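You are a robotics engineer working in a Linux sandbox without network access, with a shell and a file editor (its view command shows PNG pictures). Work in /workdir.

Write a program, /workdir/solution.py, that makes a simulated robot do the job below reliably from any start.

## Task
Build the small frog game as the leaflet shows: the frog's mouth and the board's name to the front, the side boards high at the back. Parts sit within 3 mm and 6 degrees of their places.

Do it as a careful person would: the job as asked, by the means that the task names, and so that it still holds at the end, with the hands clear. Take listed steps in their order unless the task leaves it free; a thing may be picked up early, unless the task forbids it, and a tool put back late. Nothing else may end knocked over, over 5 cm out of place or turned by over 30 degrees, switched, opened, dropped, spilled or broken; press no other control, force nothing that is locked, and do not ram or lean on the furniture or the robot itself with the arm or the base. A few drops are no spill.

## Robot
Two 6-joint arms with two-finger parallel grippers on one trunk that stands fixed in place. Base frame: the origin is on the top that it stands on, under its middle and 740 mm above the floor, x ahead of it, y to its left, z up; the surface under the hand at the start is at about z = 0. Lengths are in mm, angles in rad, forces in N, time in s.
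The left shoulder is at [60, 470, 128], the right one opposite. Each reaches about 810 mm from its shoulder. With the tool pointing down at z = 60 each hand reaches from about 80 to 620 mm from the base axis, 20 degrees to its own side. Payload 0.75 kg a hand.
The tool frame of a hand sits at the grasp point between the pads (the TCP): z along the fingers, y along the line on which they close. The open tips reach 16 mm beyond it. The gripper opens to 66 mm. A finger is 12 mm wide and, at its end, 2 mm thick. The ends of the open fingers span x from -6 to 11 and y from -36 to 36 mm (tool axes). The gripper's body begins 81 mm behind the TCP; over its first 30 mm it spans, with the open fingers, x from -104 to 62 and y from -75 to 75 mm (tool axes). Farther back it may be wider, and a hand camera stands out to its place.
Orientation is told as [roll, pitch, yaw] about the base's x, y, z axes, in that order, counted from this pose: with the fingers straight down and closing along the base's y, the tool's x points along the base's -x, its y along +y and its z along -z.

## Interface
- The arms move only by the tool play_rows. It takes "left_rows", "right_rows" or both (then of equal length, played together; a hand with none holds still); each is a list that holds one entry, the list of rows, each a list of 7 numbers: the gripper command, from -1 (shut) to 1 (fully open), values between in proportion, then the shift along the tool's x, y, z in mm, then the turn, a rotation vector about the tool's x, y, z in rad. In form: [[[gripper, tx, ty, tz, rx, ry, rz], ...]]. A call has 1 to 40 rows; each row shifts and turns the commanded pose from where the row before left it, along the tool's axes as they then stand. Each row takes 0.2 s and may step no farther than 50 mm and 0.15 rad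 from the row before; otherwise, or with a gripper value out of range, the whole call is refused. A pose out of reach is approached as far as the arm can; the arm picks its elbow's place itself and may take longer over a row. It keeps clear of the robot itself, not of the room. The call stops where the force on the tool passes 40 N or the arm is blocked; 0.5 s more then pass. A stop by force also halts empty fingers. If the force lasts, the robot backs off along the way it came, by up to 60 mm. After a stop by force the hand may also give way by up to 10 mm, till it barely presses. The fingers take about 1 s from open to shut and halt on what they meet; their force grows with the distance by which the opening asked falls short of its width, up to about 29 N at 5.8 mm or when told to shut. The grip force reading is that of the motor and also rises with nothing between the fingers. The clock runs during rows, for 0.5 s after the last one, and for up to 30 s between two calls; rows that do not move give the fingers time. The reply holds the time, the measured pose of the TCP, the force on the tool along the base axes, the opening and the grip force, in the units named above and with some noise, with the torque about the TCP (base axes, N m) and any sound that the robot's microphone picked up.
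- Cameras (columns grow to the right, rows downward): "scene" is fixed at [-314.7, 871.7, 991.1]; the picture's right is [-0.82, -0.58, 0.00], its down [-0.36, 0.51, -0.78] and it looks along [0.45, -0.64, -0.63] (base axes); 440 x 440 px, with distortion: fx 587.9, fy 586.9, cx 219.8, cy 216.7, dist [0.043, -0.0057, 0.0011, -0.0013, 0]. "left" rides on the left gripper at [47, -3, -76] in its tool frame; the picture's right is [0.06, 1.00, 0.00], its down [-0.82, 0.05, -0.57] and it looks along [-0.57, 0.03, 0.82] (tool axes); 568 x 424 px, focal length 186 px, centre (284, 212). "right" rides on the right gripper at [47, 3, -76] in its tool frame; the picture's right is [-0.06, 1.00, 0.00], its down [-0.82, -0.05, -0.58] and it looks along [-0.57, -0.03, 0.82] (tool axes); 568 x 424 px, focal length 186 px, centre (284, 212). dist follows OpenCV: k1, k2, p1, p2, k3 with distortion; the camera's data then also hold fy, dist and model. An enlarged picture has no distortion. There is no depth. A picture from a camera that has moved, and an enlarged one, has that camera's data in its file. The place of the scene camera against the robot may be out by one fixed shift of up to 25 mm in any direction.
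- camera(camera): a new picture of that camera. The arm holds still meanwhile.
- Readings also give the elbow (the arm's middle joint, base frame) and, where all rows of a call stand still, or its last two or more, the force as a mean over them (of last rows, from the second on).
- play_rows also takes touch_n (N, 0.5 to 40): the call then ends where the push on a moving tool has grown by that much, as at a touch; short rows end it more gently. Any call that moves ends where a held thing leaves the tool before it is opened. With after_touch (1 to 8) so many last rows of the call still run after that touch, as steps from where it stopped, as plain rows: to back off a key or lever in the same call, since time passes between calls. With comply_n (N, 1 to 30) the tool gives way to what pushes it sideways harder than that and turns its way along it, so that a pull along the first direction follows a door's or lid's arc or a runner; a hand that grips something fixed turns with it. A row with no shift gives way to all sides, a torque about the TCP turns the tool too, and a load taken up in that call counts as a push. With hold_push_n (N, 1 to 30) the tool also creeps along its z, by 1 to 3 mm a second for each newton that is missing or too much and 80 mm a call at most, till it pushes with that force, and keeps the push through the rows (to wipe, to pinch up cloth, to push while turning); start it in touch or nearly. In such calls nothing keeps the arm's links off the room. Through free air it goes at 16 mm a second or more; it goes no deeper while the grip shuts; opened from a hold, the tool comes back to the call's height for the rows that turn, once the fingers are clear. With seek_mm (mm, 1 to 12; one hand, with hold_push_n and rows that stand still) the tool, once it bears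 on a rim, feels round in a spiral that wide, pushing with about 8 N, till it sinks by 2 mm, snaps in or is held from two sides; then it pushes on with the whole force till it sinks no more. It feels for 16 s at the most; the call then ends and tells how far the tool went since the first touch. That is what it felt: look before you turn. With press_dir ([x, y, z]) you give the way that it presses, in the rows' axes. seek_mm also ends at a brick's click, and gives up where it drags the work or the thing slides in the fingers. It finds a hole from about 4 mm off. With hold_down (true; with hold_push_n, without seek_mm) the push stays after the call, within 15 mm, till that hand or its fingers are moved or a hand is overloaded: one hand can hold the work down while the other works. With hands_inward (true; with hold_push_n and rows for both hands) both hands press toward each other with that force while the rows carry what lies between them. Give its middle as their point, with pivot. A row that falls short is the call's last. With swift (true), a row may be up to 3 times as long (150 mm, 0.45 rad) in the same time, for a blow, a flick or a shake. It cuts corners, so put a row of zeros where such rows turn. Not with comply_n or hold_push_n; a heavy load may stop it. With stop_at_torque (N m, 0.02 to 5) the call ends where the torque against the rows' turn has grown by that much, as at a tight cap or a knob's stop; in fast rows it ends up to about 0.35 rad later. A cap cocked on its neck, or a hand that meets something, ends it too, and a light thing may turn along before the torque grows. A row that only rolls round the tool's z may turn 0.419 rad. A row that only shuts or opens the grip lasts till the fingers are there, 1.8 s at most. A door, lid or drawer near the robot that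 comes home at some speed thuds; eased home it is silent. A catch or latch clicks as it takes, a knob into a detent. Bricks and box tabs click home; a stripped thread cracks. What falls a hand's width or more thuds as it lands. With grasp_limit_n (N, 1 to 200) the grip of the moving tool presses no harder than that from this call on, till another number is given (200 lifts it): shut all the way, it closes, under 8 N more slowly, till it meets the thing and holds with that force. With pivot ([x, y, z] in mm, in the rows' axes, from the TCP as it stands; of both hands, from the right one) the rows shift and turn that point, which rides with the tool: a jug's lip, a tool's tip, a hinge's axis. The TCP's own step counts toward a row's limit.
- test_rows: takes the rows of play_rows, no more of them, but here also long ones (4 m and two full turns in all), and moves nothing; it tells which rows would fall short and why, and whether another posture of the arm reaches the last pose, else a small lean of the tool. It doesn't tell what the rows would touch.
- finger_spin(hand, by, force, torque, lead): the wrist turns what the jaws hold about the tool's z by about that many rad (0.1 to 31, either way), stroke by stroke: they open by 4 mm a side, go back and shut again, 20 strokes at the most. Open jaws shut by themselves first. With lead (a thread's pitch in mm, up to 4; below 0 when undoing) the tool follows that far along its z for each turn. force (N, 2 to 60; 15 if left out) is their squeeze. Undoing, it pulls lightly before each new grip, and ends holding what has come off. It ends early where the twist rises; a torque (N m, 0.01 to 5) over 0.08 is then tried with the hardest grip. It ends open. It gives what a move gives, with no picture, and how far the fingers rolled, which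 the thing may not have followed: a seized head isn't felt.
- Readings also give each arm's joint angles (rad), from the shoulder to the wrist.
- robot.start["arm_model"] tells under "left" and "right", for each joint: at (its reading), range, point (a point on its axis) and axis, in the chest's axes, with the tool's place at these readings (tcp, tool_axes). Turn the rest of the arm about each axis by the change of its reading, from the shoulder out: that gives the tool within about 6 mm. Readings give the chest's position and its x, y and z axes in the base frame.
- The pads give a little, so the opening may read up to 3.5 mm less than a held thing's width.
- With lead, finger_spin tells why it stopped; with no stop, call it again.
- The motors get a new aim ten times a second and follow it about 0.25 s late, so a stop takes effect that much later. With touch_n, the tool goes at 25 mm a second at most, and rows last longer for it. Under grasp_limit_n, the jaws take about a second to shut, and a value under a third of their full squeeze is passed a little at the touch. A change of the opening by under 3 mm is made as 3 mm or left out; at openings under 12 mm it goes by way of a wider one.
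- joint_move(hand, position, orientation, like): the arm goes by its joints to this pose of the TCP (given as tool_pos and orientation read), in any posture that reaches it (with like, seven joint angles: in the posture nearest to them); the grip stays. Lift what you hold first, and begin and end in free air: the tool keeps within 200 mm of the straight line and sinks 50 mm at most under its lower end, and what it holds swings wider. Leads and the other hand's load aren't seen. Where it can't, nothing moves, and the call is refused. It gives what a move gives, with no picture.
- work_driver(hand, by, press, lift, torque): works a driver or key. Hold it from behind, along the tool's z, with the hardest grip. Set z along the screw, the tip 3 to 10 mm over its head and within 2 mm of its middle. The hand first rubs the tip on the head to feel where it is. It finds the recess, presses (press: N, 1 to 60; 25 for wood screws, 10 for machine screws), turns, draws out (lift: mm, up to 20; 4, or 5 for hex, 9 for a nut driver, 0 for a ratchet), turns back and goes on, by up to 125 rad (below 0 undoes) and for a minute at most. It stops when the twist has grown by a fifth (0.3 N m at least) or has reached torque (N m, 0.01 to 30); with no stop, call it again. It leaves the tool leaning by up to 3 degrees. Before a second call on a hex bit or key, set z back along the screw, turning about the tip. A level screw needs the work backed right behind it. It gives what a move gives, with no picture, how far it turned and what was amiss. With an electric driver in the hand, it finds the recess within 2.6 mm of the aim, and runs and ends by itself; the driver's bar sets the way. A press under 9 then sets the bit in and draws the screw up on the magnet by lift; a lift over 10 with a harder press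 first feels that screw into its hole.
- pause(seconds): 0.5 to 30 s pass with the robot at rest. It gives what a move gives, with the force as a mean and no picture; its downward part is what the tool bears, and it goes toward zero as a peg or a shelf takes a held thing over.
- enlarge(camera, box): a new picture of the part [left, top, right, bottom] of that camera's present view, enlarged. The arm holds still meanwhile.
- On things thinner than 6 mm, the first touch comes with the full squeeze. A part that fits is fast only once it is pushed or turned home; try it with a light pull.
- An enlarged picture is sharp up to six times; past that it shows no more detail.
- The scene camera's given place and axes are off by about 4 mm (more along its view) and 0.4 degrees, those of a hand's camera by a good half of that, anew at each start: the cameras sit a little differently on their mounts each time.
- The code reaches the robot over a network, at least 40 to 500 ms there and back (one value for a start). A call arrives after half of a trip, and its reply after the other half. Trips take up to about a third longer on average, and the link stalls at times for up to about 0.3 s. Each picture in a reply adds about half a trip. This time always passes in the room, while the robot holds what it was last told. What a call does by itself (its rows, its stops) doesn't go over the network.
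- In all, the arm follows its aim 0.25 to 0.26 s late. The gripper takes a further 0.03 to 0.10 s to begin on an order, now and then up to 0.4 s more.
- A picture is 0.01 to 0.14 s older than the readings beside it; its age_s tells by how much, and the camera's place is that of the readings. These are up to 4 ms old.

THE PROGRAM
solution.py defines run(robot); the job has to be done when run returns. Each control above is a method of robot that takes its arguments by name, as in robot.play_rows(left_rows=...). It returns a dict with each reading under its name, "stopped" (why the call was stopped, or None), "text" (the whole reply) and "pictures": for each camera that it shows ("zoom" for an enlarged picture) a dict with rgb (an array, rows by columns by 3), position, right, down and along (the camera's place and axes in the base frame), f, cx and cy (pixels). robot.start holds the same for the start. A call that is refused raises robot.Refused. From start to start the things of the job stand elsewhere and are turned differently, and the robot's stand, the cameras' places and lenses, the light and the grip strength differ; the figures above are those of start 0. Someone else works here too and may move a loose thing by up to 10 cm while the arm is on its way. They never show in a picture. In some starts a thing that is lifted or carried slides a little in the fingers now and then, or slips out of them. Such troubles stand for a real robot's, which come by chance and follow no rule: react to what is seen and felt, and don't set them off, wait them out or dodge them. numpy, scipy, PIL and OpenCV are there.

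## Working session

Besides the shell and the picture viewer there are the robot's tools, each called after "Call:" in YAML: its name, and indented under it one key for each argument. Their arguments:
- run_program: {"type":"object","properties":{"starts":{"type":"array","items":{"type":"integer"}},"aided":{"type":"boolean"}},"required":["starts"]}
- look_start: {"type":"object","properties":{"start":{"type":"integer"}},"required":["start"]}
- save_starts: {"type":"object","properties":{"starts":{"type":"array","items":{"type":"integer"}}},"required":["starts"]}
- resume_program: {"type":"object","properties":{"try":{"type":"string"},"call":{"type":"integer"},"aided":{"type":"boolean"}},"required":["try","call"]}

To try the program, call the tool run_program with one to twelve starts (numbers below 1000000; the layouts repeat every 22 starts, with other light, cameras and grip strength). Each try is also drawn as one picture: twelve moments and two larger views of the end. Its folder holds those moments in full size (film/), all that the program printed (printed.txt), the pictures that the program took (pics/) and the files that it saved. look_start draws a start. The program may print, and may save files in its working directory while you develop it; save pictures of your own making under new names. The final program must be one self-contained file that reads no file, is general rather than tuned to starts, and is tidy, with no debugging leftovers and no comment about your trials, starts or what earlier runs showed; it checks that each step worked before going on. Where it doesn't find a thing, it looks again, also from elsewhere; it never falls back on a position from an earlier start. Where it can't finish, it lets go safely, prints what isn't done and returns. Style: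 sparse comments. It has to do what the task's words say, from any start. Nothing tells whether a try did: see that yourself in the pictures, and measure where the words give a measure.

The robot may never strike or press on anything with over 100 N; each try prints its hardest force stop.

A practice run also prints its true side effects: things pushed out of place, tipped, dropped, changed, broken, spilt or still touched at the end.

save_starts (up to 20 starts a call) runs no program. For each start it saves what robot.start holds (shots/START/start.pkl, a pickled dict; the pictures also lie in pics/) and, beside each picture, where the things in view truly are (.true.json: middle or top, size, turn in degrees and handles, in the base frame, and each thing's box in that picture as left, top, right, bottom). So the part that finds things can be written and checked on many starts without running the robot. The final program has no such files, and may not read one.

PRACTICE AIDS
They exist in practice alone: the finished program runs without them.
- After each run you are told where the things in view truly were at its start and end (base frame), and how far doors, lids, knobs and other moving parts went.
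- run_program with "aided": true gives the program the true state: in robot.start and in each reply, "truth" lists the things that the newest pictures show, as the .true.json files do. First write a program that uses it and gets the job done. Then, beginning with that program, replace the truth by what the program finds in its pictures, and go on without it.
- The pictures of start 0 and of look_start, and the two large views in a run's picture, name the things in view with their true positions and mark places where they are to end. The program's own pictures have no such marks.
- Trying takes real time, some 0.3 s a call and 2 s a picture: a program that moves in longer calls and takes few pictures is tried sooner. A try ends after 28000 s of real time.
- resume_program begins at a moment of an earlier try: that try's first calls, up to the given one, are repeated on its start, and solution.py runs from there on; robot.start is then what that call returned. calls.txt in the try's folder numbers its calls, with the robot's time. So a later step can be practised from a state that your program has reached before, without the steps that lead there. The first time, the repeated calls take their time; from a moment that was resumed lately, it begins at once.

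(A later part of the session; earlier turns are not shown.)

```bash
cd /workdir; cat src/f_plan.py
```

```text
# ---------------------------------------------------------------- planning

APPROACH, HOVER = 70.0, 30.0
AIM = turn(-7 * DEG * EY) @ EZ
WAY_COST = np.array([1.0, 1.0, 1.0, 0.5, 0.5, 0.35])
LOOKS = np.array([turn(EZ * a) @ turn(EY * tilt * DEG) @ turn(EZ * (roll - a)) @ DOWN
                  for tilt, n in ((0, 1), (14, 6), (28, 12), (42, 18), (56, 24), (68, 24))
                  for a in np.arange(n) * 2 * np.pi / n for roll in np.arange(16) * np.pi / 8])


class Thing:
    """Something in the room; it may ride on a carrier, which is an arm or the box."""

    def __init__(self, kind, T=None, carrier=None):
        self.kind, self.seat, self.grasp = kind, None, None
        self.put(T, carrier)

    def put(self, T, carrier=None):
        self.carrier = carrier
        self.local = T if carrier is None else inverse(carrier.T) @ T

    @property
    def T(self):
        return self.local if self.carrier is None else self.carrier.T @ self.local

    @property
    def width(self):
        return self.grasp.width

    @property
    def fallen(self):
        return lean_of(self.T) > 0.3 and not isinstance(self.carrier, Arm)

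    @property
    def grasps(self):
        return self.kind.rescues(self.T) if self.fallen else self.kind.grasps

    def turned(self, angle):
        """Its pose when turned by that much in the play of its seat."""
        return self.T @ pivoted(np.eye(4), turn(self.kind.play * angle), self.kind.shape.middle)

    @property
    def hold(self):
        return Route(0, self.carrier, Grasp(inverse(self.local), self.width, self.grasp.opening, firm=self.grasp.firm))


class Route:
    """An arm's grasp and the pose that it takes the part to: a seat, a stop on the way, or the taker's hand."""

    def __init__(self, cost, arm, grasp, goal=None, seat=None, taker=None):
        self.cost, self.arm, self.grasp, self.goal, self.seat, self.taker = cost, arm, grasp, goal, seat, taker


def cheapest(routes):
    return min((r for r in routes if r and r.cost < np.inf), key=lambda r: r.cost, default=None)


class Planner:
    """Knows where things are, and finds grasps, stops on the way, viewpoints and free paths."""

    def __init__(self, robot):
        self.arms = [Arm(robot, "left"), Arm(robot, "right")]
        self.box = Calibration(self.arms)
        self.fixed = [(POLE, np.eye(4))] + [(FOOT, flat(*arm.shoulder[:2])) for arm in self.arms]
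        self.body = Room(self.fixed)
        self.things = [Thing(kind) for kind, seats in STEPS for _ in seats] + [Thing(BOX, self.box.T, self.box)]
        self.unseen, self.failures = [], []

    def partner(self, arm):
        return self.arms[arm is self.arms[0]]

    def nearest(self, point):
        return min(self.arms, key=lambda arm: np.linalg.norm(point - arm.shoulder))

    def load(self, arm):
        return next((t for t in self.things if t.carrier is arm), None)

    def known(self, *skip):
        return [t for t in self.things if t.local is not None and t not in skip]

    def loose(self):
        return [t for t in self.known() if t.kind.tint and t.seat is None]

    def room(self, *skip, extra=()):
        sides = [(BEYOND, flat(0, y)) for y in (0, -1780)]
        return Room([*self.fixed, *sides, *((t.kind.bulk, t.T) for t in self.known(*skip)), *self.unseen, *extra])

    @staticmethod
    def clearance(arm, room, T, width, cargo=None):
        """cargo: a shape and its pose in the tool's frame."""
        (gripper, _), (_, fore), (_, upper) = arm.bodies(T, width)
        least = room.clearance(LINK, fore, room.clearance(gripper, T))
        least = min(least, LINK.distance(apply(inverse(upper) @ T, gripper.skin)).min() - 10, arm.leeway(T, gripper))
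        if cargo:
            shape, C = cargo[0], T @ cargo[1]
            own = LINK.distance(apply(inverse(upper) @ C, shape.skin)).min()
            least = min(own, room.clearance(shape, C, least))
        return least

    def strain(self, arm, room, T, opening, rise, strict=True):
        """How awkward it is to come to the tool pose T, and to rise from it; infinite if it can't be done."""
        if T[2, 2] > -0.6:
            return np.inf
        poses = [T, shifted(T, rise * EZ), backed(T, APPROACH), backed(T, APPROACH / 2)]
        slack = min(arm.slack(P) for P in poses[:3])
        if slack < (0.17 if strict else 0.03):
            return np.inf
        least = 30
        for P in poses:
            least = min(least, self.clearance(arm, room, P, opening))
            if least < (3 if strict else 0.5):
                return np.inf
        grazing = max((T @ arm.mount)[2, 2] + 0.7, 0)
        cramped = 50 - self.body.clearance(hand(FULL_OPEN), T, 50, table=False)
        failed = sum(each is arm and near(T, F, 20, 0.2) for each, F in self.failures)
        return (8 * max(0.5 - slack, 0) + 0.15 * max(12 - least, 0) + 6 * (1 + T[2, 2]) + 8 * grazing
                + 0.1 * cramped + 6 * failed)

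    def holds(self, grasps, T, room, rise, strict, release=False):
        """The arms that can hold a part at T by one of these grasps."""
        routes = [Route(g.cost + self.strain(arm, room, T @ g.T, g.width + 12 if release else g.opening, rise, strict),
                        arm, g, T) for arm in self.arms for g in grasps]
        return sorted((r for r in routes if r.cost < np.inf), key=lambda r: r.cost)

    def onward(self, part, seats, holds, strict=True):
        """The best way on from one of these holds: to a seat, else to where another grasp can take over."""
        kind, room = part.kind, self.room(part)
        goals = [(self.box.T @ seat @ flat(0, 0, 0, 2 * np.pi * k / kind.turns), seat)
                 for seat in seats for k in range(kind.turns)]
        rise = kind.depth + HOVER
        routes = [Route(h.cost + self.strain(h.arm, room, goal @ h.grasp.T, h.grasp.width + 12, rise, strict),
                        h.arm, h.grasp, goal, seat) for h in holds if h.grasp.firm for goal, seat in goals]
        best = cheapest(routes)
        if not holds or best and best.cost < 16:
            return best
        firm = [g for g in kind.grasps if g.firm]
        takers = sorted((r for goal, _ in goals for r in self.holds(firm, goal, room, rise, strict, True)), key=lambda r: r.cost)
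        if kind in BOARDS:
            return cheapest([best, self.handover(part, room, holds, takers, strict)])
        return cheapest([best, self.stopover(self.stops(part, room), room, holds, takers, strict)])

    def best_move(self, parts, seats):
        """One of these parts and its route to one of these seats, the seat farthest from the parts first."""
        held = {t: [t.hold] for t in parts if t.carrier in self.arms}
        shoulder = self.nearest(np.mean([t.T[:3, 3] for t in parts], axis=0)).shoulder
        for strict in (False,) if held else (True, False):
            holds = held or {t: self.holds(t.kind.grasps, t.T, self.room(t), 30, strict) for t in parts}
            for seat in sorted(seats, key=lambda seat: -np.linalg.norm((self.box.T @ seat)[:3, 3] - shoulder)):
                moves = [(route, t) for t in holds if (route := self.onward(t, [seat], holds[t], strict))]
                if moves:
                    return min(moves, key=lambda move: move[0].cost)
        return None

    def next_move(self, kind, seats):
        """The route and the part to move next: one of this kind, or else one that is in its way."""
        loose = self.loose()
        held = [t for t in loose if t.carrier in self.arms]
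        parts = [t for t in held or loose if t.kind is kind]
        ready = [t for t in parts if not t.fallen]
        if move := ready and self.best_move(ready, seats):
            return move
        for part in held or [t for t in parts if t.fallen]:
            if route := self.aside(part):
                return route, part
        pairs = [(part, other) for part in parts for other in loose if other is not part and not held]
        for part, other in sorted(pairs, key=lambda p: np.linalg.norm((p[0].T - p[1].T)[:3, 3]))[:4]:
            counts = [len(self.holds(part.grasps, part.T, self.room(part, t), 30, False)) for t in (other, None)]
            if counts[0] > counts[1] and (route := self.aside(other)):
                return route, other
        return None

    def aside(self, part):
        """A route that stands a part up in a roomy place, or first lays it so that it can be stood up."""
        if part.kind in BOARDS:
            return None
        room, held, grasps = self.room(part), part.carrier in self.arms, part.grasps
        holds = [part.hold] if held else self.holds(grasps, part.T, room, 30, False)
        best = [g for g in grasps if not part.fallen or g.cost < min(other.cost for other in grasps) + 3]
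        routes = []
        for h in [h for h in holds if held or h.grasp in best][:4]:
            stops = self.stops(part, room, 40, part.kind.laid(h.grasp.T[:3, 2], SET_TILT))
            routes += [Route(h.cost + self.strain(h.arm, room, T @ h.grasp.T, h.grasp.width + 12, HOVER, False), h.arm, h.grasp, T)
                       for poses in itertools.islice(stops, 200) for T in poses
                       if held or part.fallen or not near(T, part.T, 100, np.pi)]
        if (route := cheapest(routes)) or not part.fallen:
            return route
        holds = sorted((Route(h.cost - h.grasp.cost, h.arm, h.grasp) for h in holds), key=lambda h: h.cost)
        takers = [Route(g.cost, arm, g) for g in best for arm in self.arms]
        return self.stopover(self.stops(part, room, 40, part.kind.laid(-part.T[2, :3])), room, holds[:3], takers, False)

    def stops(self, part, room, gap=8, rest=np.eye(4)):
        """Free poses on the box's top and on the table where the part can rest, those between the arms first."""
        base, box, upright = part.kind.bulk.corners[part.kind.bulk.corners[:, 2] < 0.1], self.box.T, lean_of(rest) < 0.01
        turns = part.kind.turns if upright else 1
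        spots = [apply(box, (x, y, 0)) for x in np.arange(-138, 139, 23) for y in np.arange(-112, 113, 22.4) if upright]
        spots += [np.array([x, y, 0.0]) for x in range(90, 500, 50) for y in range(-400, 401, 50)]
        for spot in sorted(spots, key=lambda p: np.hypot(0.3 * (p[0] - 170), p[1])):
            for yaw in np.arange(12 // turns) * np.pi / 6:
                T = flat(*spot, yaw) @ rest
                feet = apply(inverse(box) @ T, base)[:, :2]
                if spot[2] and ((np.abs(feet) > (152, 127)).any()
                                or np.linalg.norm(feet[:, None] - HOLES, axis=2).min() < 21):
                    continue
                if room.clearance(part.kind.bulk, shifted(T, 9 * EZ), gap + 1, table=False) > gap:
                    yield [T @ flat(0, 0, 0, 2 * np.pi * k / turns) for k in range(turns)]

    def stopover(self, stops, room, holds, takers, strict):
        routes = []
        for poses in itertools.islice(stops, 400 if holds and takers else 0):
            bring = cheapest(Route(h.cost + self.strain(h.arm, room, T @ h.grasp.T, h.grasp.width + 12, HOVER, strict),
                                   h.arm, h.grasp, T) for h in holds[:8] for T in poses)
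            if bring:
                bring.cost += 10 + min(t.cost + self.strain(t.arm, room, T @ t.grasp.T, t.grasp.opening, 30, strict)
                                       for t in takers[:16] for T in poses)
            if bring and bring.cost < np.inf:
                routes.append(bring)
                if len(routes) > 12:
                    break
        return cheapest(routes)

    def handover(self, part, room, holds, takers, strict):
        places = [flat(x, y, z, s * yaw * DEG) @ pose(turn(EY * pitch)) for z in (200, 240) for x in (200, 260, 320)
                  for y in (-60, 0, 60) for yaw in (90, 60, 120) for s in (1, -1)
                  for pitch in ((0, 0.4, -0.4) if part.carrier in self.arms else (0,))]
        places = [T for T in places if room.clearance(part.kind.bulk, T) > 25]
        pairs = [(h, t) for h in holds for t in takers if h.arm is not t.arm]
        routes = []

        @functools.cache
        def strains(route):
            return np.array([self.strain(route.arm, room, T @ route.grasp.T, 30, 0, strict) for T in places])

        for h, t in sorted(pairs, key=lambda p: p[0].cost + p[1].cost):
            apart = min(Room([(hand(30), backed(h.grasp.T, a))]).clearance(hand(30), backed(t.grasp.T, b), table=False)
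                        for a, b in ((0, 0), (0, APPROACH), (APPROACH, 0)))
            if apart < (25 if strict else 18):
                continue
            for T, cost in zip(places, strains(h) + strains(t)):
                if cost < np.inf and self.clearance(t.arm, Room(h.arm.bodies(T @ h.grasp.T, 30)), T @ t.grasp.T, 30) > 18:
                    routes.append(Route(10 + h.cost + t.cost + cost, h.arm, h.grasp, T, taker=t))
            if len(routes) > 20:
                break
        return cheapest(routes)

    def viewpoint(self, arm, target, distance, wish, subject=None):
        """A free tool pose whose camera has the target in plain sight ahead; wish gives each orientation's cost."""
        partner = self.partner(arm)
        room = self.room(extra=partner.bodies())
        blockers = [(t.kind.bulk, t.T) for t in self.known(subject)] + partner.bodies()[1:]
        now, choices = arm.q, []
        for R, scale in itertools.product(LOOKS, (1, 1.25)):
            T = pose(R, target - R @ (arm.mount[:3, 3] + AIM * distance * scale))
            slack = arm.slack(T)
            if slack > 0.12:
                effort = np.abs(joints(arm.shoulder, T) - now) @ WAY_COST
                choices.append((wish(R) + 0.1 * effort + scale + max(0.4 - slack, 0), T))
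        for _, T in sorted(choices, key=lambda c: c[0]):
            eye = apply(T, arm.mount[:3, 3])
            if not any(shape.hides(apply(inverse(W), [target]), apply(inverse(W), eye), 0)[0] for shape, W in blockers):
                if self.clearance(arm, room, T, FULL_OPEN) > 28:
                    return T
        return None

    def path(self, arm, goal):
        """Tool poses along straight lines in joint space, round the obstacles by way of raised poses."""
        load, shoulder = self.load(arm), arm.shoulder
        cargo = load and (load.kind.bulk, load.local)
        width = max(arm.width, arm.opening)
        room = self.room(load, extra=self.partner(arm).bodies())
        ends = [arm.T, goal]
        leeway = [self.clearance(arm, room, T, width, cargo) - 1.5 for T in ends]
        nodes = [joints(shoulder, T) for T in ends]
        for T in ends:
            inward = unit((shoulder - T[:3, 3]) * (1, 1, 0))
            for up, pull in itertools.product((0, 40, 90, 150, 220), (0, 70, 160, -90)):
                q = joints(shoulder, shifted(T, up * EZ + pull * inward))
                nodes += [np.clip(q, JOINT_LOW + 0.1, JOINT_HIGH - 0.1)] if up or pull else []
        nodes += [np.array([swing, lift, 1.5, 0, 1.6, roll]) for swing in np.linspace(nodes[0][0], nodes[1][0], 3)
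                  for lift in (-0.45, 0) for roll in np.linspace(nodes[0][5], nodes[1][5], 3)]
        nodes = np.array(nodes)

        def stretch(i, j, pace):
            change = nodes[j] - nodes[i]
            length = np.linalg.norm(np.diff([forward(shoulder, nodes[i] + change * t)[:3, 3]
                                             for t in (0, 0.5, 1)], axis=0), axis=1).sum()
            n = int(max(length / pace, np.abs(change).max() * 290 / pace)) + 1
            return [forward(shoulder, nodes[i] + change * t) for t in eased(n)]

        def free(T, wish):
            margin = min(wish, *(gap + wish / 72 * np.linalg.norm(T[:3, 3] - end[:3, 3]) for gap, end in zip(leeway, ends)))
            return self.clearance(arm, room, T, width, cargo) > margin

        for wish in (28, 18, 11, 6)[not load:]:
            cost = np.abs(nodes[:, None] - nodes) @ WAY_COST + 0.25
            cost[:, [i for i in range(2, len(nodes)) if not free(forward(shoulder, nodes[i]), wish)]] = 0
            passed = set()
            for _ in range(150):
                before = dijkstra(cost, indices=0, return_predecessors=True)[1]
                if before[1] < 0:
                    break
                legs = [(before[1], 1)]
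                while legs[0][0]:
                    legs.insert(0, (before[legs[0][0]], legs[0][0]))
                for leg in legs:
                    if leg not in passed and not all(free(T, wish) for T in stretch(*leg, wish)):
                        cost[leg] = 0
                        break
                    passed.add(leg)
                else:
                    return [T for leg in legs for T in stretch(*leg, 24 if load else 32)]
        raise Unreachable(f"no free way for the {arm.side} arm")
```

```bash
cd /workdir; cat src/g_sight.py src/h_survey.py
```

```text
# ---------------------------------------------------------------- sighting

STANDING = spread(30, 30, 1.5, 0.012, 0.012, 0.3)
SLOTTED = spread(3, 10, 1.5, 0.012, 0.012, 0.05)
FALLEN = spread(30, 30, 4, 0.15, 0.15, 0.3)
SEATED = spread(4, 4, 5, 0.08, 0.08, 0.1)
GROOVED = spread(1, 1, 2, 0.01, 0.03, 0.01)
HELD = spread(8, 1.5, 8, 0.025, 0.12, 0.025)
TWISTED = spread(8, 8, 8, 0.15, 0.15, 0.05)
HALF_TURN = flat(0, 0, 0, np.pi)


def resting(T):
    """The doubt about a part that rests at T, in its own axes."""
    into = adjoint(pose(T[:3, :3].T))
    return into @ (STANDING if lean_of(T) < 0.03 else FALLEN) @ into.T


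def right_way_up(views, kind, fit, others, margin):
    """A post looks much the same turned end over end; takes that pose if it fits better by the margin."""
    if kind is not POST:
        return fit
    T = fit.T @ pivoted(np.eye(4), turn(EY * np.pi), kind.shape.middle)
    other = refine(views, kind.shape, T, resting(T), others, (3, 2, 2), T)
    return other if other.share > fit.share + margin else fit


def shows_face(view, T):
    return abs(unit(apply(inverse(T), view.T[:3, 3]) - (0, 0, 50))[1]) > 0.17


def lettered(view, T, others):
    """The name board's pose, turned round if need be so that the lettering is on its -y face; None if unseen."""
    eye = apply(inverse(T), view.T[:3, 3])
    face = apply(T, block(np.linspace(-80, 80, 33), [3 * np.sign(eye[1])], np.linspace(52, 74, 12)))
    seen = view.sees(face, others).reshape(33, 12)
    redness = sample(view.hues, view.project(face).reshape(33, 12, 2))[..., 1]
    strokes = np.abs(np.diff(redness, axis=0))[seen[1:] & seen[:-1]]
    if len(strokes) < 180 or not shows_face(view, T):
        return None
    gold = np.percentile(strokes, 70) > -0.17 * np.percentile(redness[seen], 20)
    return T if gold == (eye[1] < 0) else T @ HALF_TURN


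class Watcher(Planner):
    """Moves the cameras about and measures the poses of things that are roughly known."""

    def travel(self, arm, goal):
        arm.follow(self.path(arm, goal))
        self.box.leave(arm)
        if np.linalg.norm(difference(arm.T, goal)[:3]) > 25:
            raise Unreachable(f"the {arm.side} arm fell short")

    def visit(self, arm, goal):
        """Goes to a viewpoint if there is one and a way to it."""
        try:
            if goal is not None:
                self.travel(arm, goal)
        except Unreachable:
            return False
        return goal is not None

    def rest(self, arm):
        if np.linalg.norm(difference(arm.T, arm.home)[:3]) > 30:
            self.travel(arm, arm.home)

    def blockers(self, subject, arm, margin=0):
        """What may hide the subject from this arm's camera, or from any other, with the margin to give it."""
        things = [(t.kind.bulk, t.T, margin + (t.kind not in (BOX, HOLDER))) for t in self.known(subject)]
        for each in self.arms:
            things += [each.in_view()] if each is arm else [(shape, T, margin + 3) for shape, T in each.bodies()]
        return things + [(shape, T, margin + 3) for shape, T in self.fixed]

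    def sight_box(self, arm):
        """Measures the box against the arm; returns the picture, or None if the box isn't where it was."""
        view, doubt, T = arm.look(), self.box.doubt(arm), self.box.T
        sigma = np.sqrt(np.diag(doubt))
        guesses = [T]
        if sigma[3:].max() > 0.012:
            guesses = [pivoted(shifted(T, dz * EZ), turn(view.T[:3, 2] * a), view.T[:3, 3])
                       for a in (0, 0.04, -0.04, 0.08, -0.08) for dz in (0, 8, -8)]
        others = self.blockers(next(t for t in self.things if t.kind is BOX), arm)
        fit = search([view], BOX.shape, guesses, 9 * doubt + spread(2, 2, 2, 0.015, 0.015, 0.015), [others],
                     min(8 + 3 * sigma[:3].max(), 65), keep=4 if len(guesses) == 1 else 8, grain=1.5)
        if fit.share < 0.55 or fit.count < 30:
            return None
        seen = inverse(view.T) @ fit.T
        if not self.box.update(arm, seen, fit.cov):
            self.box.put_box(T)
            if not self.box.update(arm, seen, fit.cov):
                return None
        return View(view.rgb, view.f, view.centre, arm.T @ arm.lens())

    def sight(self, arms, part, rounds, reach):
        """The best fit from these rounds of guesses, each with its doubt; a good one ends the search."""
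        shape, best = part.kind.shape, Fit(part.T)
        views = [arm.look_at(apply(part.T, shape.corners), reach + 12).of_kind(part.kind) for arm in arms]
        others = [self.blockers(part, arm) for arm in arms]
        for guesses, doubt in rounds:
            fit = search(views, shape, guesses, doubt, others, reach, keep=4 if len(guesses) < 9 else 9)
            best = max(best, fit, key=lambda f: f.merit)
            if best.share > (0.8 if part.kind in BOARDS else 0.68):
                break
        if best.count < 20 or views[0].fill(part.kind, best.T, others[0]) < 0.15:
            return Fit(part.T)
        if part.kind is NAME and best.share > 0.6 and (T := lettered(views[0], best.T, others[0])) is not None:
            best.T = T
        return right_way_up(views, part.kind, best, others, 0.08)

    def sight_standing(self, arm, part):
        """Measures a part before it's taken. A board shows only its edge then, which tells little but its side."""
        T, slotted = part.T, part.kind in BOARDS and not part.fallen
        turns = [(0, 0.03, -0.03) * 3] if slotted else [(0, 0.12, -0.12), (0.25, -0.25, 0.4, -0.4)]
        rounds = [([pivoted(T, turn(EZ * a), apply(T, part.kind.shape.middle)) for a in each],
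                   SLOTTED if slotted else resting(T)) for each in turns]
        fit = self.sight([arm], part, rounds, 10 if slotted else 16)
        seen = fit.share > (0.7 if slotted else 0.55)
        if seen:
            part.put(fit.T, part.carrier)
        return seen

    def sight_held(self, watcher, part):
        """Measures the part in the hand; it may have slid between the fingers, or turned about their line."""
        holder, board = part.carrier, part.kind in BOARDS
        pitch = np.clip(4 / part.kind.shape.radius, 0.03, 0.1)
        turns = sorted(pitch * np.arange(-int(0.85 / pitch), int(0.85 / pitch) + 1), key=abs)
        down = holder.T[:3, :3] @ unit(holder.T[2, :3] * (-1, 0, -1))
        rounds = [[shifted(holder.T @ pose(turn(EY * a)) @ part.local, down * slide) for slide in slides for a in turns]
                  for slides in ((0,), (10, 20, 30, -10))]
        rounds += [[T @ HALF_TURN for T in rounds[0]]] if part.kind is SIDE else []
        into = adjoint(inverse(part.local))
        rounds = [(guesses, into @ HELD @ into.T) for guesses in rounds]
        if not board:
            middle = apply(part.T, part.kind.shape.middle)
            rounds.append(([shifted(pivoted(part.T, holder.T[:3, :3] @ turn((roll, a, 0)) @ holder.T[:3, :3].T, middle), down * slide)
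                            for slide in (0, 10) for a in (0, 0.25, -0.25) for roll in (0.2, -0.2, 0.45, -0.45, 0.7, -0.7)],
                           into @ TWISTED @ into.T))
        fit = self.sight(list(dict.fromkeys([watcher, holder])), part, rounds, 25 if board else 18)
        seen = fit.share > (0.6 if board else 0.5)
        if seen:
            part.put(fit.T, holder)
        return seen

    def tipped(self, watcher, board):
        """Tells whether an end of the held board has caught on something and stayed behind."""
        before = board.local
        if self.sight_held(watcher, board) and abs(board.T[2, 0]) > 0.1:
            return True
        board.local = before
        return False

    def face(self, arm, board):
        """Takes the arm's camera to where it sees a board's face, from above the box if it can."""
        T = board.T
        inward = T[:3, 1] * np.sign(T[:3, 1] @ (self.box.T - T)[:3, 3])

        def wish(R):
            across = R @ AIM @ inward
            return 6 * abs(abs(across) - 0.8) + 0.5 * (across > 0) + 3 * (1 - abs(R[:, 1] @ T[:3, 0]))

        goal = self.viewpoint(arm, apply(T, (0, 0, 25)), 270, wish, board)
        if goal is None:
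            raise Trouble("no view of the board")
        self.travel(arm, goal)

    def calibrate(self, arm):
        """Sights the box from several sides and with the hand rolled, to learn the arm's errors."""
        side, sightings = np.sign(arm.shoulder[1]), []
        for roll, tilt, distance in ((0.9, 0, 250), (2.2, 0.2, 200), (-0.5, 0.35, 200), (1.2, 0.6, 230)):
            outward = unit((self.box.T[:3, 3] - arm.shoulder) * (1, 1, 0))
            wish = turn(np.cross(outward, EZ) * tilt) @ turn(-EZ * side * roll) @ DOWN
            target = self.box.T[:3, 3] - 30 * outward
            goal = self.viewpoint(arm, target + 2 * EZ, distance,
                                  lambda R: 3 - np.trace(wish.T @ R) + 4 * max((R @ arm.mount[:3, 2])[2] + 0.7, 0))
            if self.visit(arm, goal) and (view := self.sight_box(arm)):
                sightings.append((view, self.blockers(None, arm)))
        self.rest(arm)
        if len(sightings) < 2:
            raise Trouble(f"the {arm.side} camera doesn't make out the box")
        return sightings

# ------------------------------------------------------------------ survey

SPOTS = block(range(-120, 700, 60), range(-540, 541, 60), (20,))
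TILE = [142, 0, 426, 212]
LOW_THINGS = Shape([block((-100, 900), (-700, 700), (0, 125))], spacing=200)
FAR_THINGS = Shape([block((520, 900), (-330, 330), (0, 280))], spacing=200)


def sweep(view, others, kind, xs, ys, z, yaws, doubt):
    guesses = [flat(x, y, z, yaw) for x in xs for y in ys for yaw in yaws]
    return search([view], kind.shape, guesses, doubt, [others], 36, keep=12, grain=3)


class Surveyor(Watcher):
    """Finds things whose places aren't known."""

    def __init__(self, robot):
        super().__init__(robot)
        self.lost, self.vain_scans, self.falls, self.hints = None, 0, False, []

    def lose(self, part):
        """Forgets where a part is, and with a board the others that share its holder."""
        self.lost, self.falls, self.hints = part.T[:3, 3], True, []
        for each in [part] + [t for t in self.loose() if t.kind in BOARDS and part.kind in BOARDS]:
            each.local = each.carrier = each.seat = None

    def floor(self, points):
        """The height of what lies under these points: the box's top or the table."""
        return BOX_TOP * (np.abs(apply(inverse(self.box.T), points)[..., :2]) < (160, 135)).all(axis=-1)

    def missing(self, kind=None):
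        return [t for t in self.things if t.local is None and kind in (None, t.kind)]

    def overlook(self, arm, target, distance, wish, subject=None):
        if self.load(arm):
            return False
        partner = self.partner(arm)
        if np.linalg.norm((partner.T[:3, 3] - target)[:2]) < 400:
            self.rest(partner)
        return self.visit(arm, self.viewpoint(arm, np.array(target, float), distance, wish, subject))

    def find_box(self):
        for x, arm in itertools.product((260, 380, 180), self.arms):
            if self.overlook(arm, (x, 0, 90), 340, lambda R: 3 * (1 + R[2, 2]) + R[0, 0]):
                view, others, doubt = arm.look(), [arm.in_view()], spread(60, 60, 15, 0.05, 0.05, 0.2)
                T = sweep(view, others, BOX, range(160, 461, 60), range(-120, 181, 60), BOX_TOP,
                          np.arange(48) * np.pi / 24, doubt).T
                fit = search([view], BOX.shape, [T, T @ HALF_TURN], doubt, [others], 15, grain=1.5)
                if fit.share > 0.6 and fit.count > 250:
                    self.box.put_box(fit.T)
                    if self.sight_box(arm):
                        return
        raise Trouble("the box isn't found")

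    def find_leaflet(self, views, others):
        doubt, fits = spread(60, 60, 1, 0.003, 0.003, 0.2), []
        rough = [view.coarse(np.array([600, 0, 100]), 3) for view in views]
        for view, hiding in zip(views, others):
            T = sweep(view, hiding, LEAFLET, range(520, 761, 60), range(-120, 241, 60), 0,
                      np.arange(-120, -59, 7.5) * DEG, doubt).T
            fits.append(refine(rough, LEAFLET.shape, T, doubt, others, (8, 6, 4, 3, 2), T))
        fit = max(fits, key=lambda f: f.merit, default=Fit(None))
        if fit.share > 0.5:
            self.things.append(Thing(LEAFLET, fit.T))
            self.unseen.pop()

    def survey(self):
        self.unseen = [(LOW_THINGS, np.eye(4)), (FAR_THINGS, np.eye(4))]
        for arm in self.arms:
            self.rest(arm)
        self.find_box()
        self.find_leaflet(*zip(*(sighting for arm in self.arms for sighting in self.calibrate(arm))))
        self.lost = self.box.T[:3, 3]

    def patches(self, view, others, tint, size):
        """The pixels round which this tint gathers where no known thing is, the strongest first."""
        box = self.box.T
        cover = view.silhouette(MARKS, box)
        for shape, T, _ in others:
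            outline = cv2.dilate(view.silhouette(shape, T), np.ones((9, 9)))
            cover |= outline & ~cv2.erode(view.silhouette(BOX.shape, box), np.ones((7, 7))) if shape is BOX.bulk else outline
        like = cv2.resize(view.likeness(tint) * (cover == 0), None, fx=0.25, fy=0.25, interpolation=cv2.INTER_AREA)
        like = cv2.GaussianBlur(like, (0, 0), size * view.f / view.T[2, 3] / 4, borderType=cv2.BORDER_CONSTANT)
        peaks = np.argwhere((like >= cv2.dilate(like, np.ones((7, 7)))) & (like > 0.14))
        return [p[::-1] * 4 + 1.5 for p in sorted(peaks, key=lambda p: -like[tuple(p)])[:8]]

    def identify(self, view, others, kind, pixel):
        """The best fit of a part round this pixel, on the box's top or on the table."""
        fits, board = [], kind in BOARDS
        for rest in kind.rests if self.falls or self.vain_scans else kind.rests[:1]:
            upright, middle = lean_of(rest) < 0.3, apply(rest, kind.shape.middle)
            floor = self.floor(view.onto(pixel, BOX_TOP + middle[2])) or 6 * (board and upright)
            x, y, _ = view.onto(pixel, floor + middle[2])
            if not (-190 < x < 760 and abs(y) < 580):
                continue
            yaws = np.arange(0, 360 / (kind.turns if upright else 1), 7.5 if board else 15) * DEG
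            guesses = [flat(x, y, floor, yaw) @ shifted(rest, dx * kind.shape.radius * EX - middle * (1, 1, 0))
                       for yaw in yaws for dx in ((0, 0.5, -0.5) if kind.shape.radius > 50 else (0,))]
            fits.append(search([view.of_kind(kind)], kind.shape, guesses, resting(rest), [others],
                               40 if board else 20, keep=15 if board else 8, grain=1.5 if board else 0.7))
        fit = max(fits, key=lambda f: f.merit, default=Fit(np.eye(4)))
        return right_way_up([view], kind, fit, [others], 0) if lean_of(fit.T) > 0.3 else fit

    def admit(self, view, others, kind, fit):
        """Takes a fit for a missing part if it's in full view, in a free place, and good or seen from two sides."""
        T, holders, fill = fit.T, [t for t in self.things if t.kind is HOLDER], view.fill(kind, fit.T, others)
        upper = kind.bulk.skin[apply(T, kind.bulk.skin)[:, 2] >= apply(T, kind.shape.middle)[2]]
        confirmed = any(k is kind and not near(eye, view.T, 40, np.pi) and near(T @ flat(0, 0, 0, 2 * np.pi * n / k.turns), F, 9, 0.25)
                        for k, F, eye in self.hints for n in range(k.turns))
        self.hints.append((kind, T, view.T))
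        if (not self.missing(kind) or fit.share < (0.8 if kind in BOARDS else 0.62) or fit.count < 100 or fill < 0.25
                or not (confirmed or fit.share > 0.74 and fit.share * fill > 0.55 and lean_of(T) < 0.3)
                or view.sees(apply(T, upper), others).mean() < 0.85
                or Room([(t.kind.bulk, t.T) for t in self.known(*holders)]).clearance(kind.shape, T, table=False) < -4):
            return False
        T = lettered(view, T, others) if kind is NAME else T
        if T is None or kind is SIDE and not shows_face(view, T):
            return False
        self.missing(kind)[0].put(T, self.box if apply(T, kind.shape.middle)[2] > BOX_TOP else None)
        if kind in BOARDS and lean_of(T) < 0.3 and T[2, 3] < 20:
            self.things.append(Thing(HOLDER, flat(T[0, 3], T[1, 3], 0, yaw_of(T))))
        return True

    def discover(self, arm, view):
        """Finds the missing parts in a picture; returns the poses of what is worth a closer look."""
        for part in self.loose():
            if part.carrier not in self.arms:
                others = self.blockers(part, arm)
                if view.sees(apply(part.T, part.kind.bulk.skin), others).mean() > 0.7 and view.fill(part.kind, part.T, others) < 0.15:
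                    part.local = part.carrier = None
        leads = []
        for kinds in ([SIDE], [FROG, NAME], [POST, WHEEL], [STAND, BRIDGE]):
            tried = []
            while any(self.missing(kind) for kind in kinds):
                others = self.blockers(None, arm)
                fresh = [p for p in self.patches(view, others, kinds[0].tint, 14)
                         if all(np.linalg.norm(p - q) > 18 for q in tried)]
                if not fresh or len(tried) > 10:
                    break
                tried.append(fresh[0])
                fits = [(self.identify(view, others, kind, fresh[0]), kind) for kind in kinds
                        if kind is not NAME or self.missing(NAME)]
                fit, kind = max(fits, key=lambda f: f[0].merit * view.fill(f[1], f[0].T, others) ** 0.5)
                if not self.admit(view, others, kind, fit) and fit.count > 40 and (
                        fit.share * view.fill(kind, fit.T, others) > (0.18 if self.vain_scans or fit.count > 180 else 0.27)):
                    leads.append((fit.merit, kind, fit.T))
        return leads

    def close_look(self, kind, T, slant, subject=None):
        """Takes a camera over a part, tilted about the part's x; returns the arm, or None."""
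        target = apply(T, kind.shape.middle)
        along = unit(T[:3, 0] * (1, 1, 0)) if abs(T[2, 0]) < 0.9 else EX
        sight = turn(along * slant) @ -EZ

        def wish(R):
            return 12 * (1 - R @ AIM @ sight) + 3 * (kind in BOARDS) * (1 - abs(R[:, 1] @ along))

        for arm in sorted(self.arms, key=lambda arm: np.linalg.norm(target - arm.shoulder)):
            if self.overlook(arm, target, 280 if kind in BOARDS else 200, wish, subject):
                return arm
        return None

    def scan(self):
        """Looks over the table, outward from where something was lost, till nothing is missing."""
        sight = unit(np.array([(0, 0, -1), (0.3, 0.15, -1), (-0.2, -0.3, -1)][self.vain_scans % 3]))
        todo = SPOTS[np.argsort(np.linalg.norm((SPOTS - self.lost)[:, :2], axis=1))]
        todo = todo[Room(self.fixed + [(t.kind.bulk, t.T) for t in self.known() if t.kind is LEAFLET]).distance(todo) > 15]
        todo[:, 2] += self.floor(todo)
        leads, followed = [], []

        def visits(kind, T):
            return sum(k is kind and near(T, F, 35, np.pi) for k, F in followed)

        while self.missing():
            leads = [(merit, kind, T) for merit, kind, T in leads if self.missing(kind) and visits(kind, T) < 2
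                     and not any(near(T, t.T, 22, np.pi) for t in self.known() if t.kind.tint)]
            if leads and len(followed) < 20:
                leads.sort(key=lambda lead: lead[0])
                _, kind, T = leads.pop()
                arm = self.close_look(kind, T, 0.35 * (-1) ** len(followed))
                followed.append((kind, T))
            elif len(todo):
                spot, todo = todo[0], todo[1:]
                arm = self.nearest(spot)
                arm = arm if self.overlook(arm, spot, 300, lambda R: 6 * (1 - R @ AIM @ sight)) else None
            else:
                self.lost, self.vain_scans = None, self.vain_scans + 1
                raise Trouble("not found: " + ", ".join(t.kind.name for t in self.missing()))
            if arm:
                view = arm.look(TILE)
                leads += self.discover(arm, view)
                todo = todo[~view.sees(todo, self.blockers(None, arm, 4), border=40)]
        self.lost, self.vain_scans = None, 0
```

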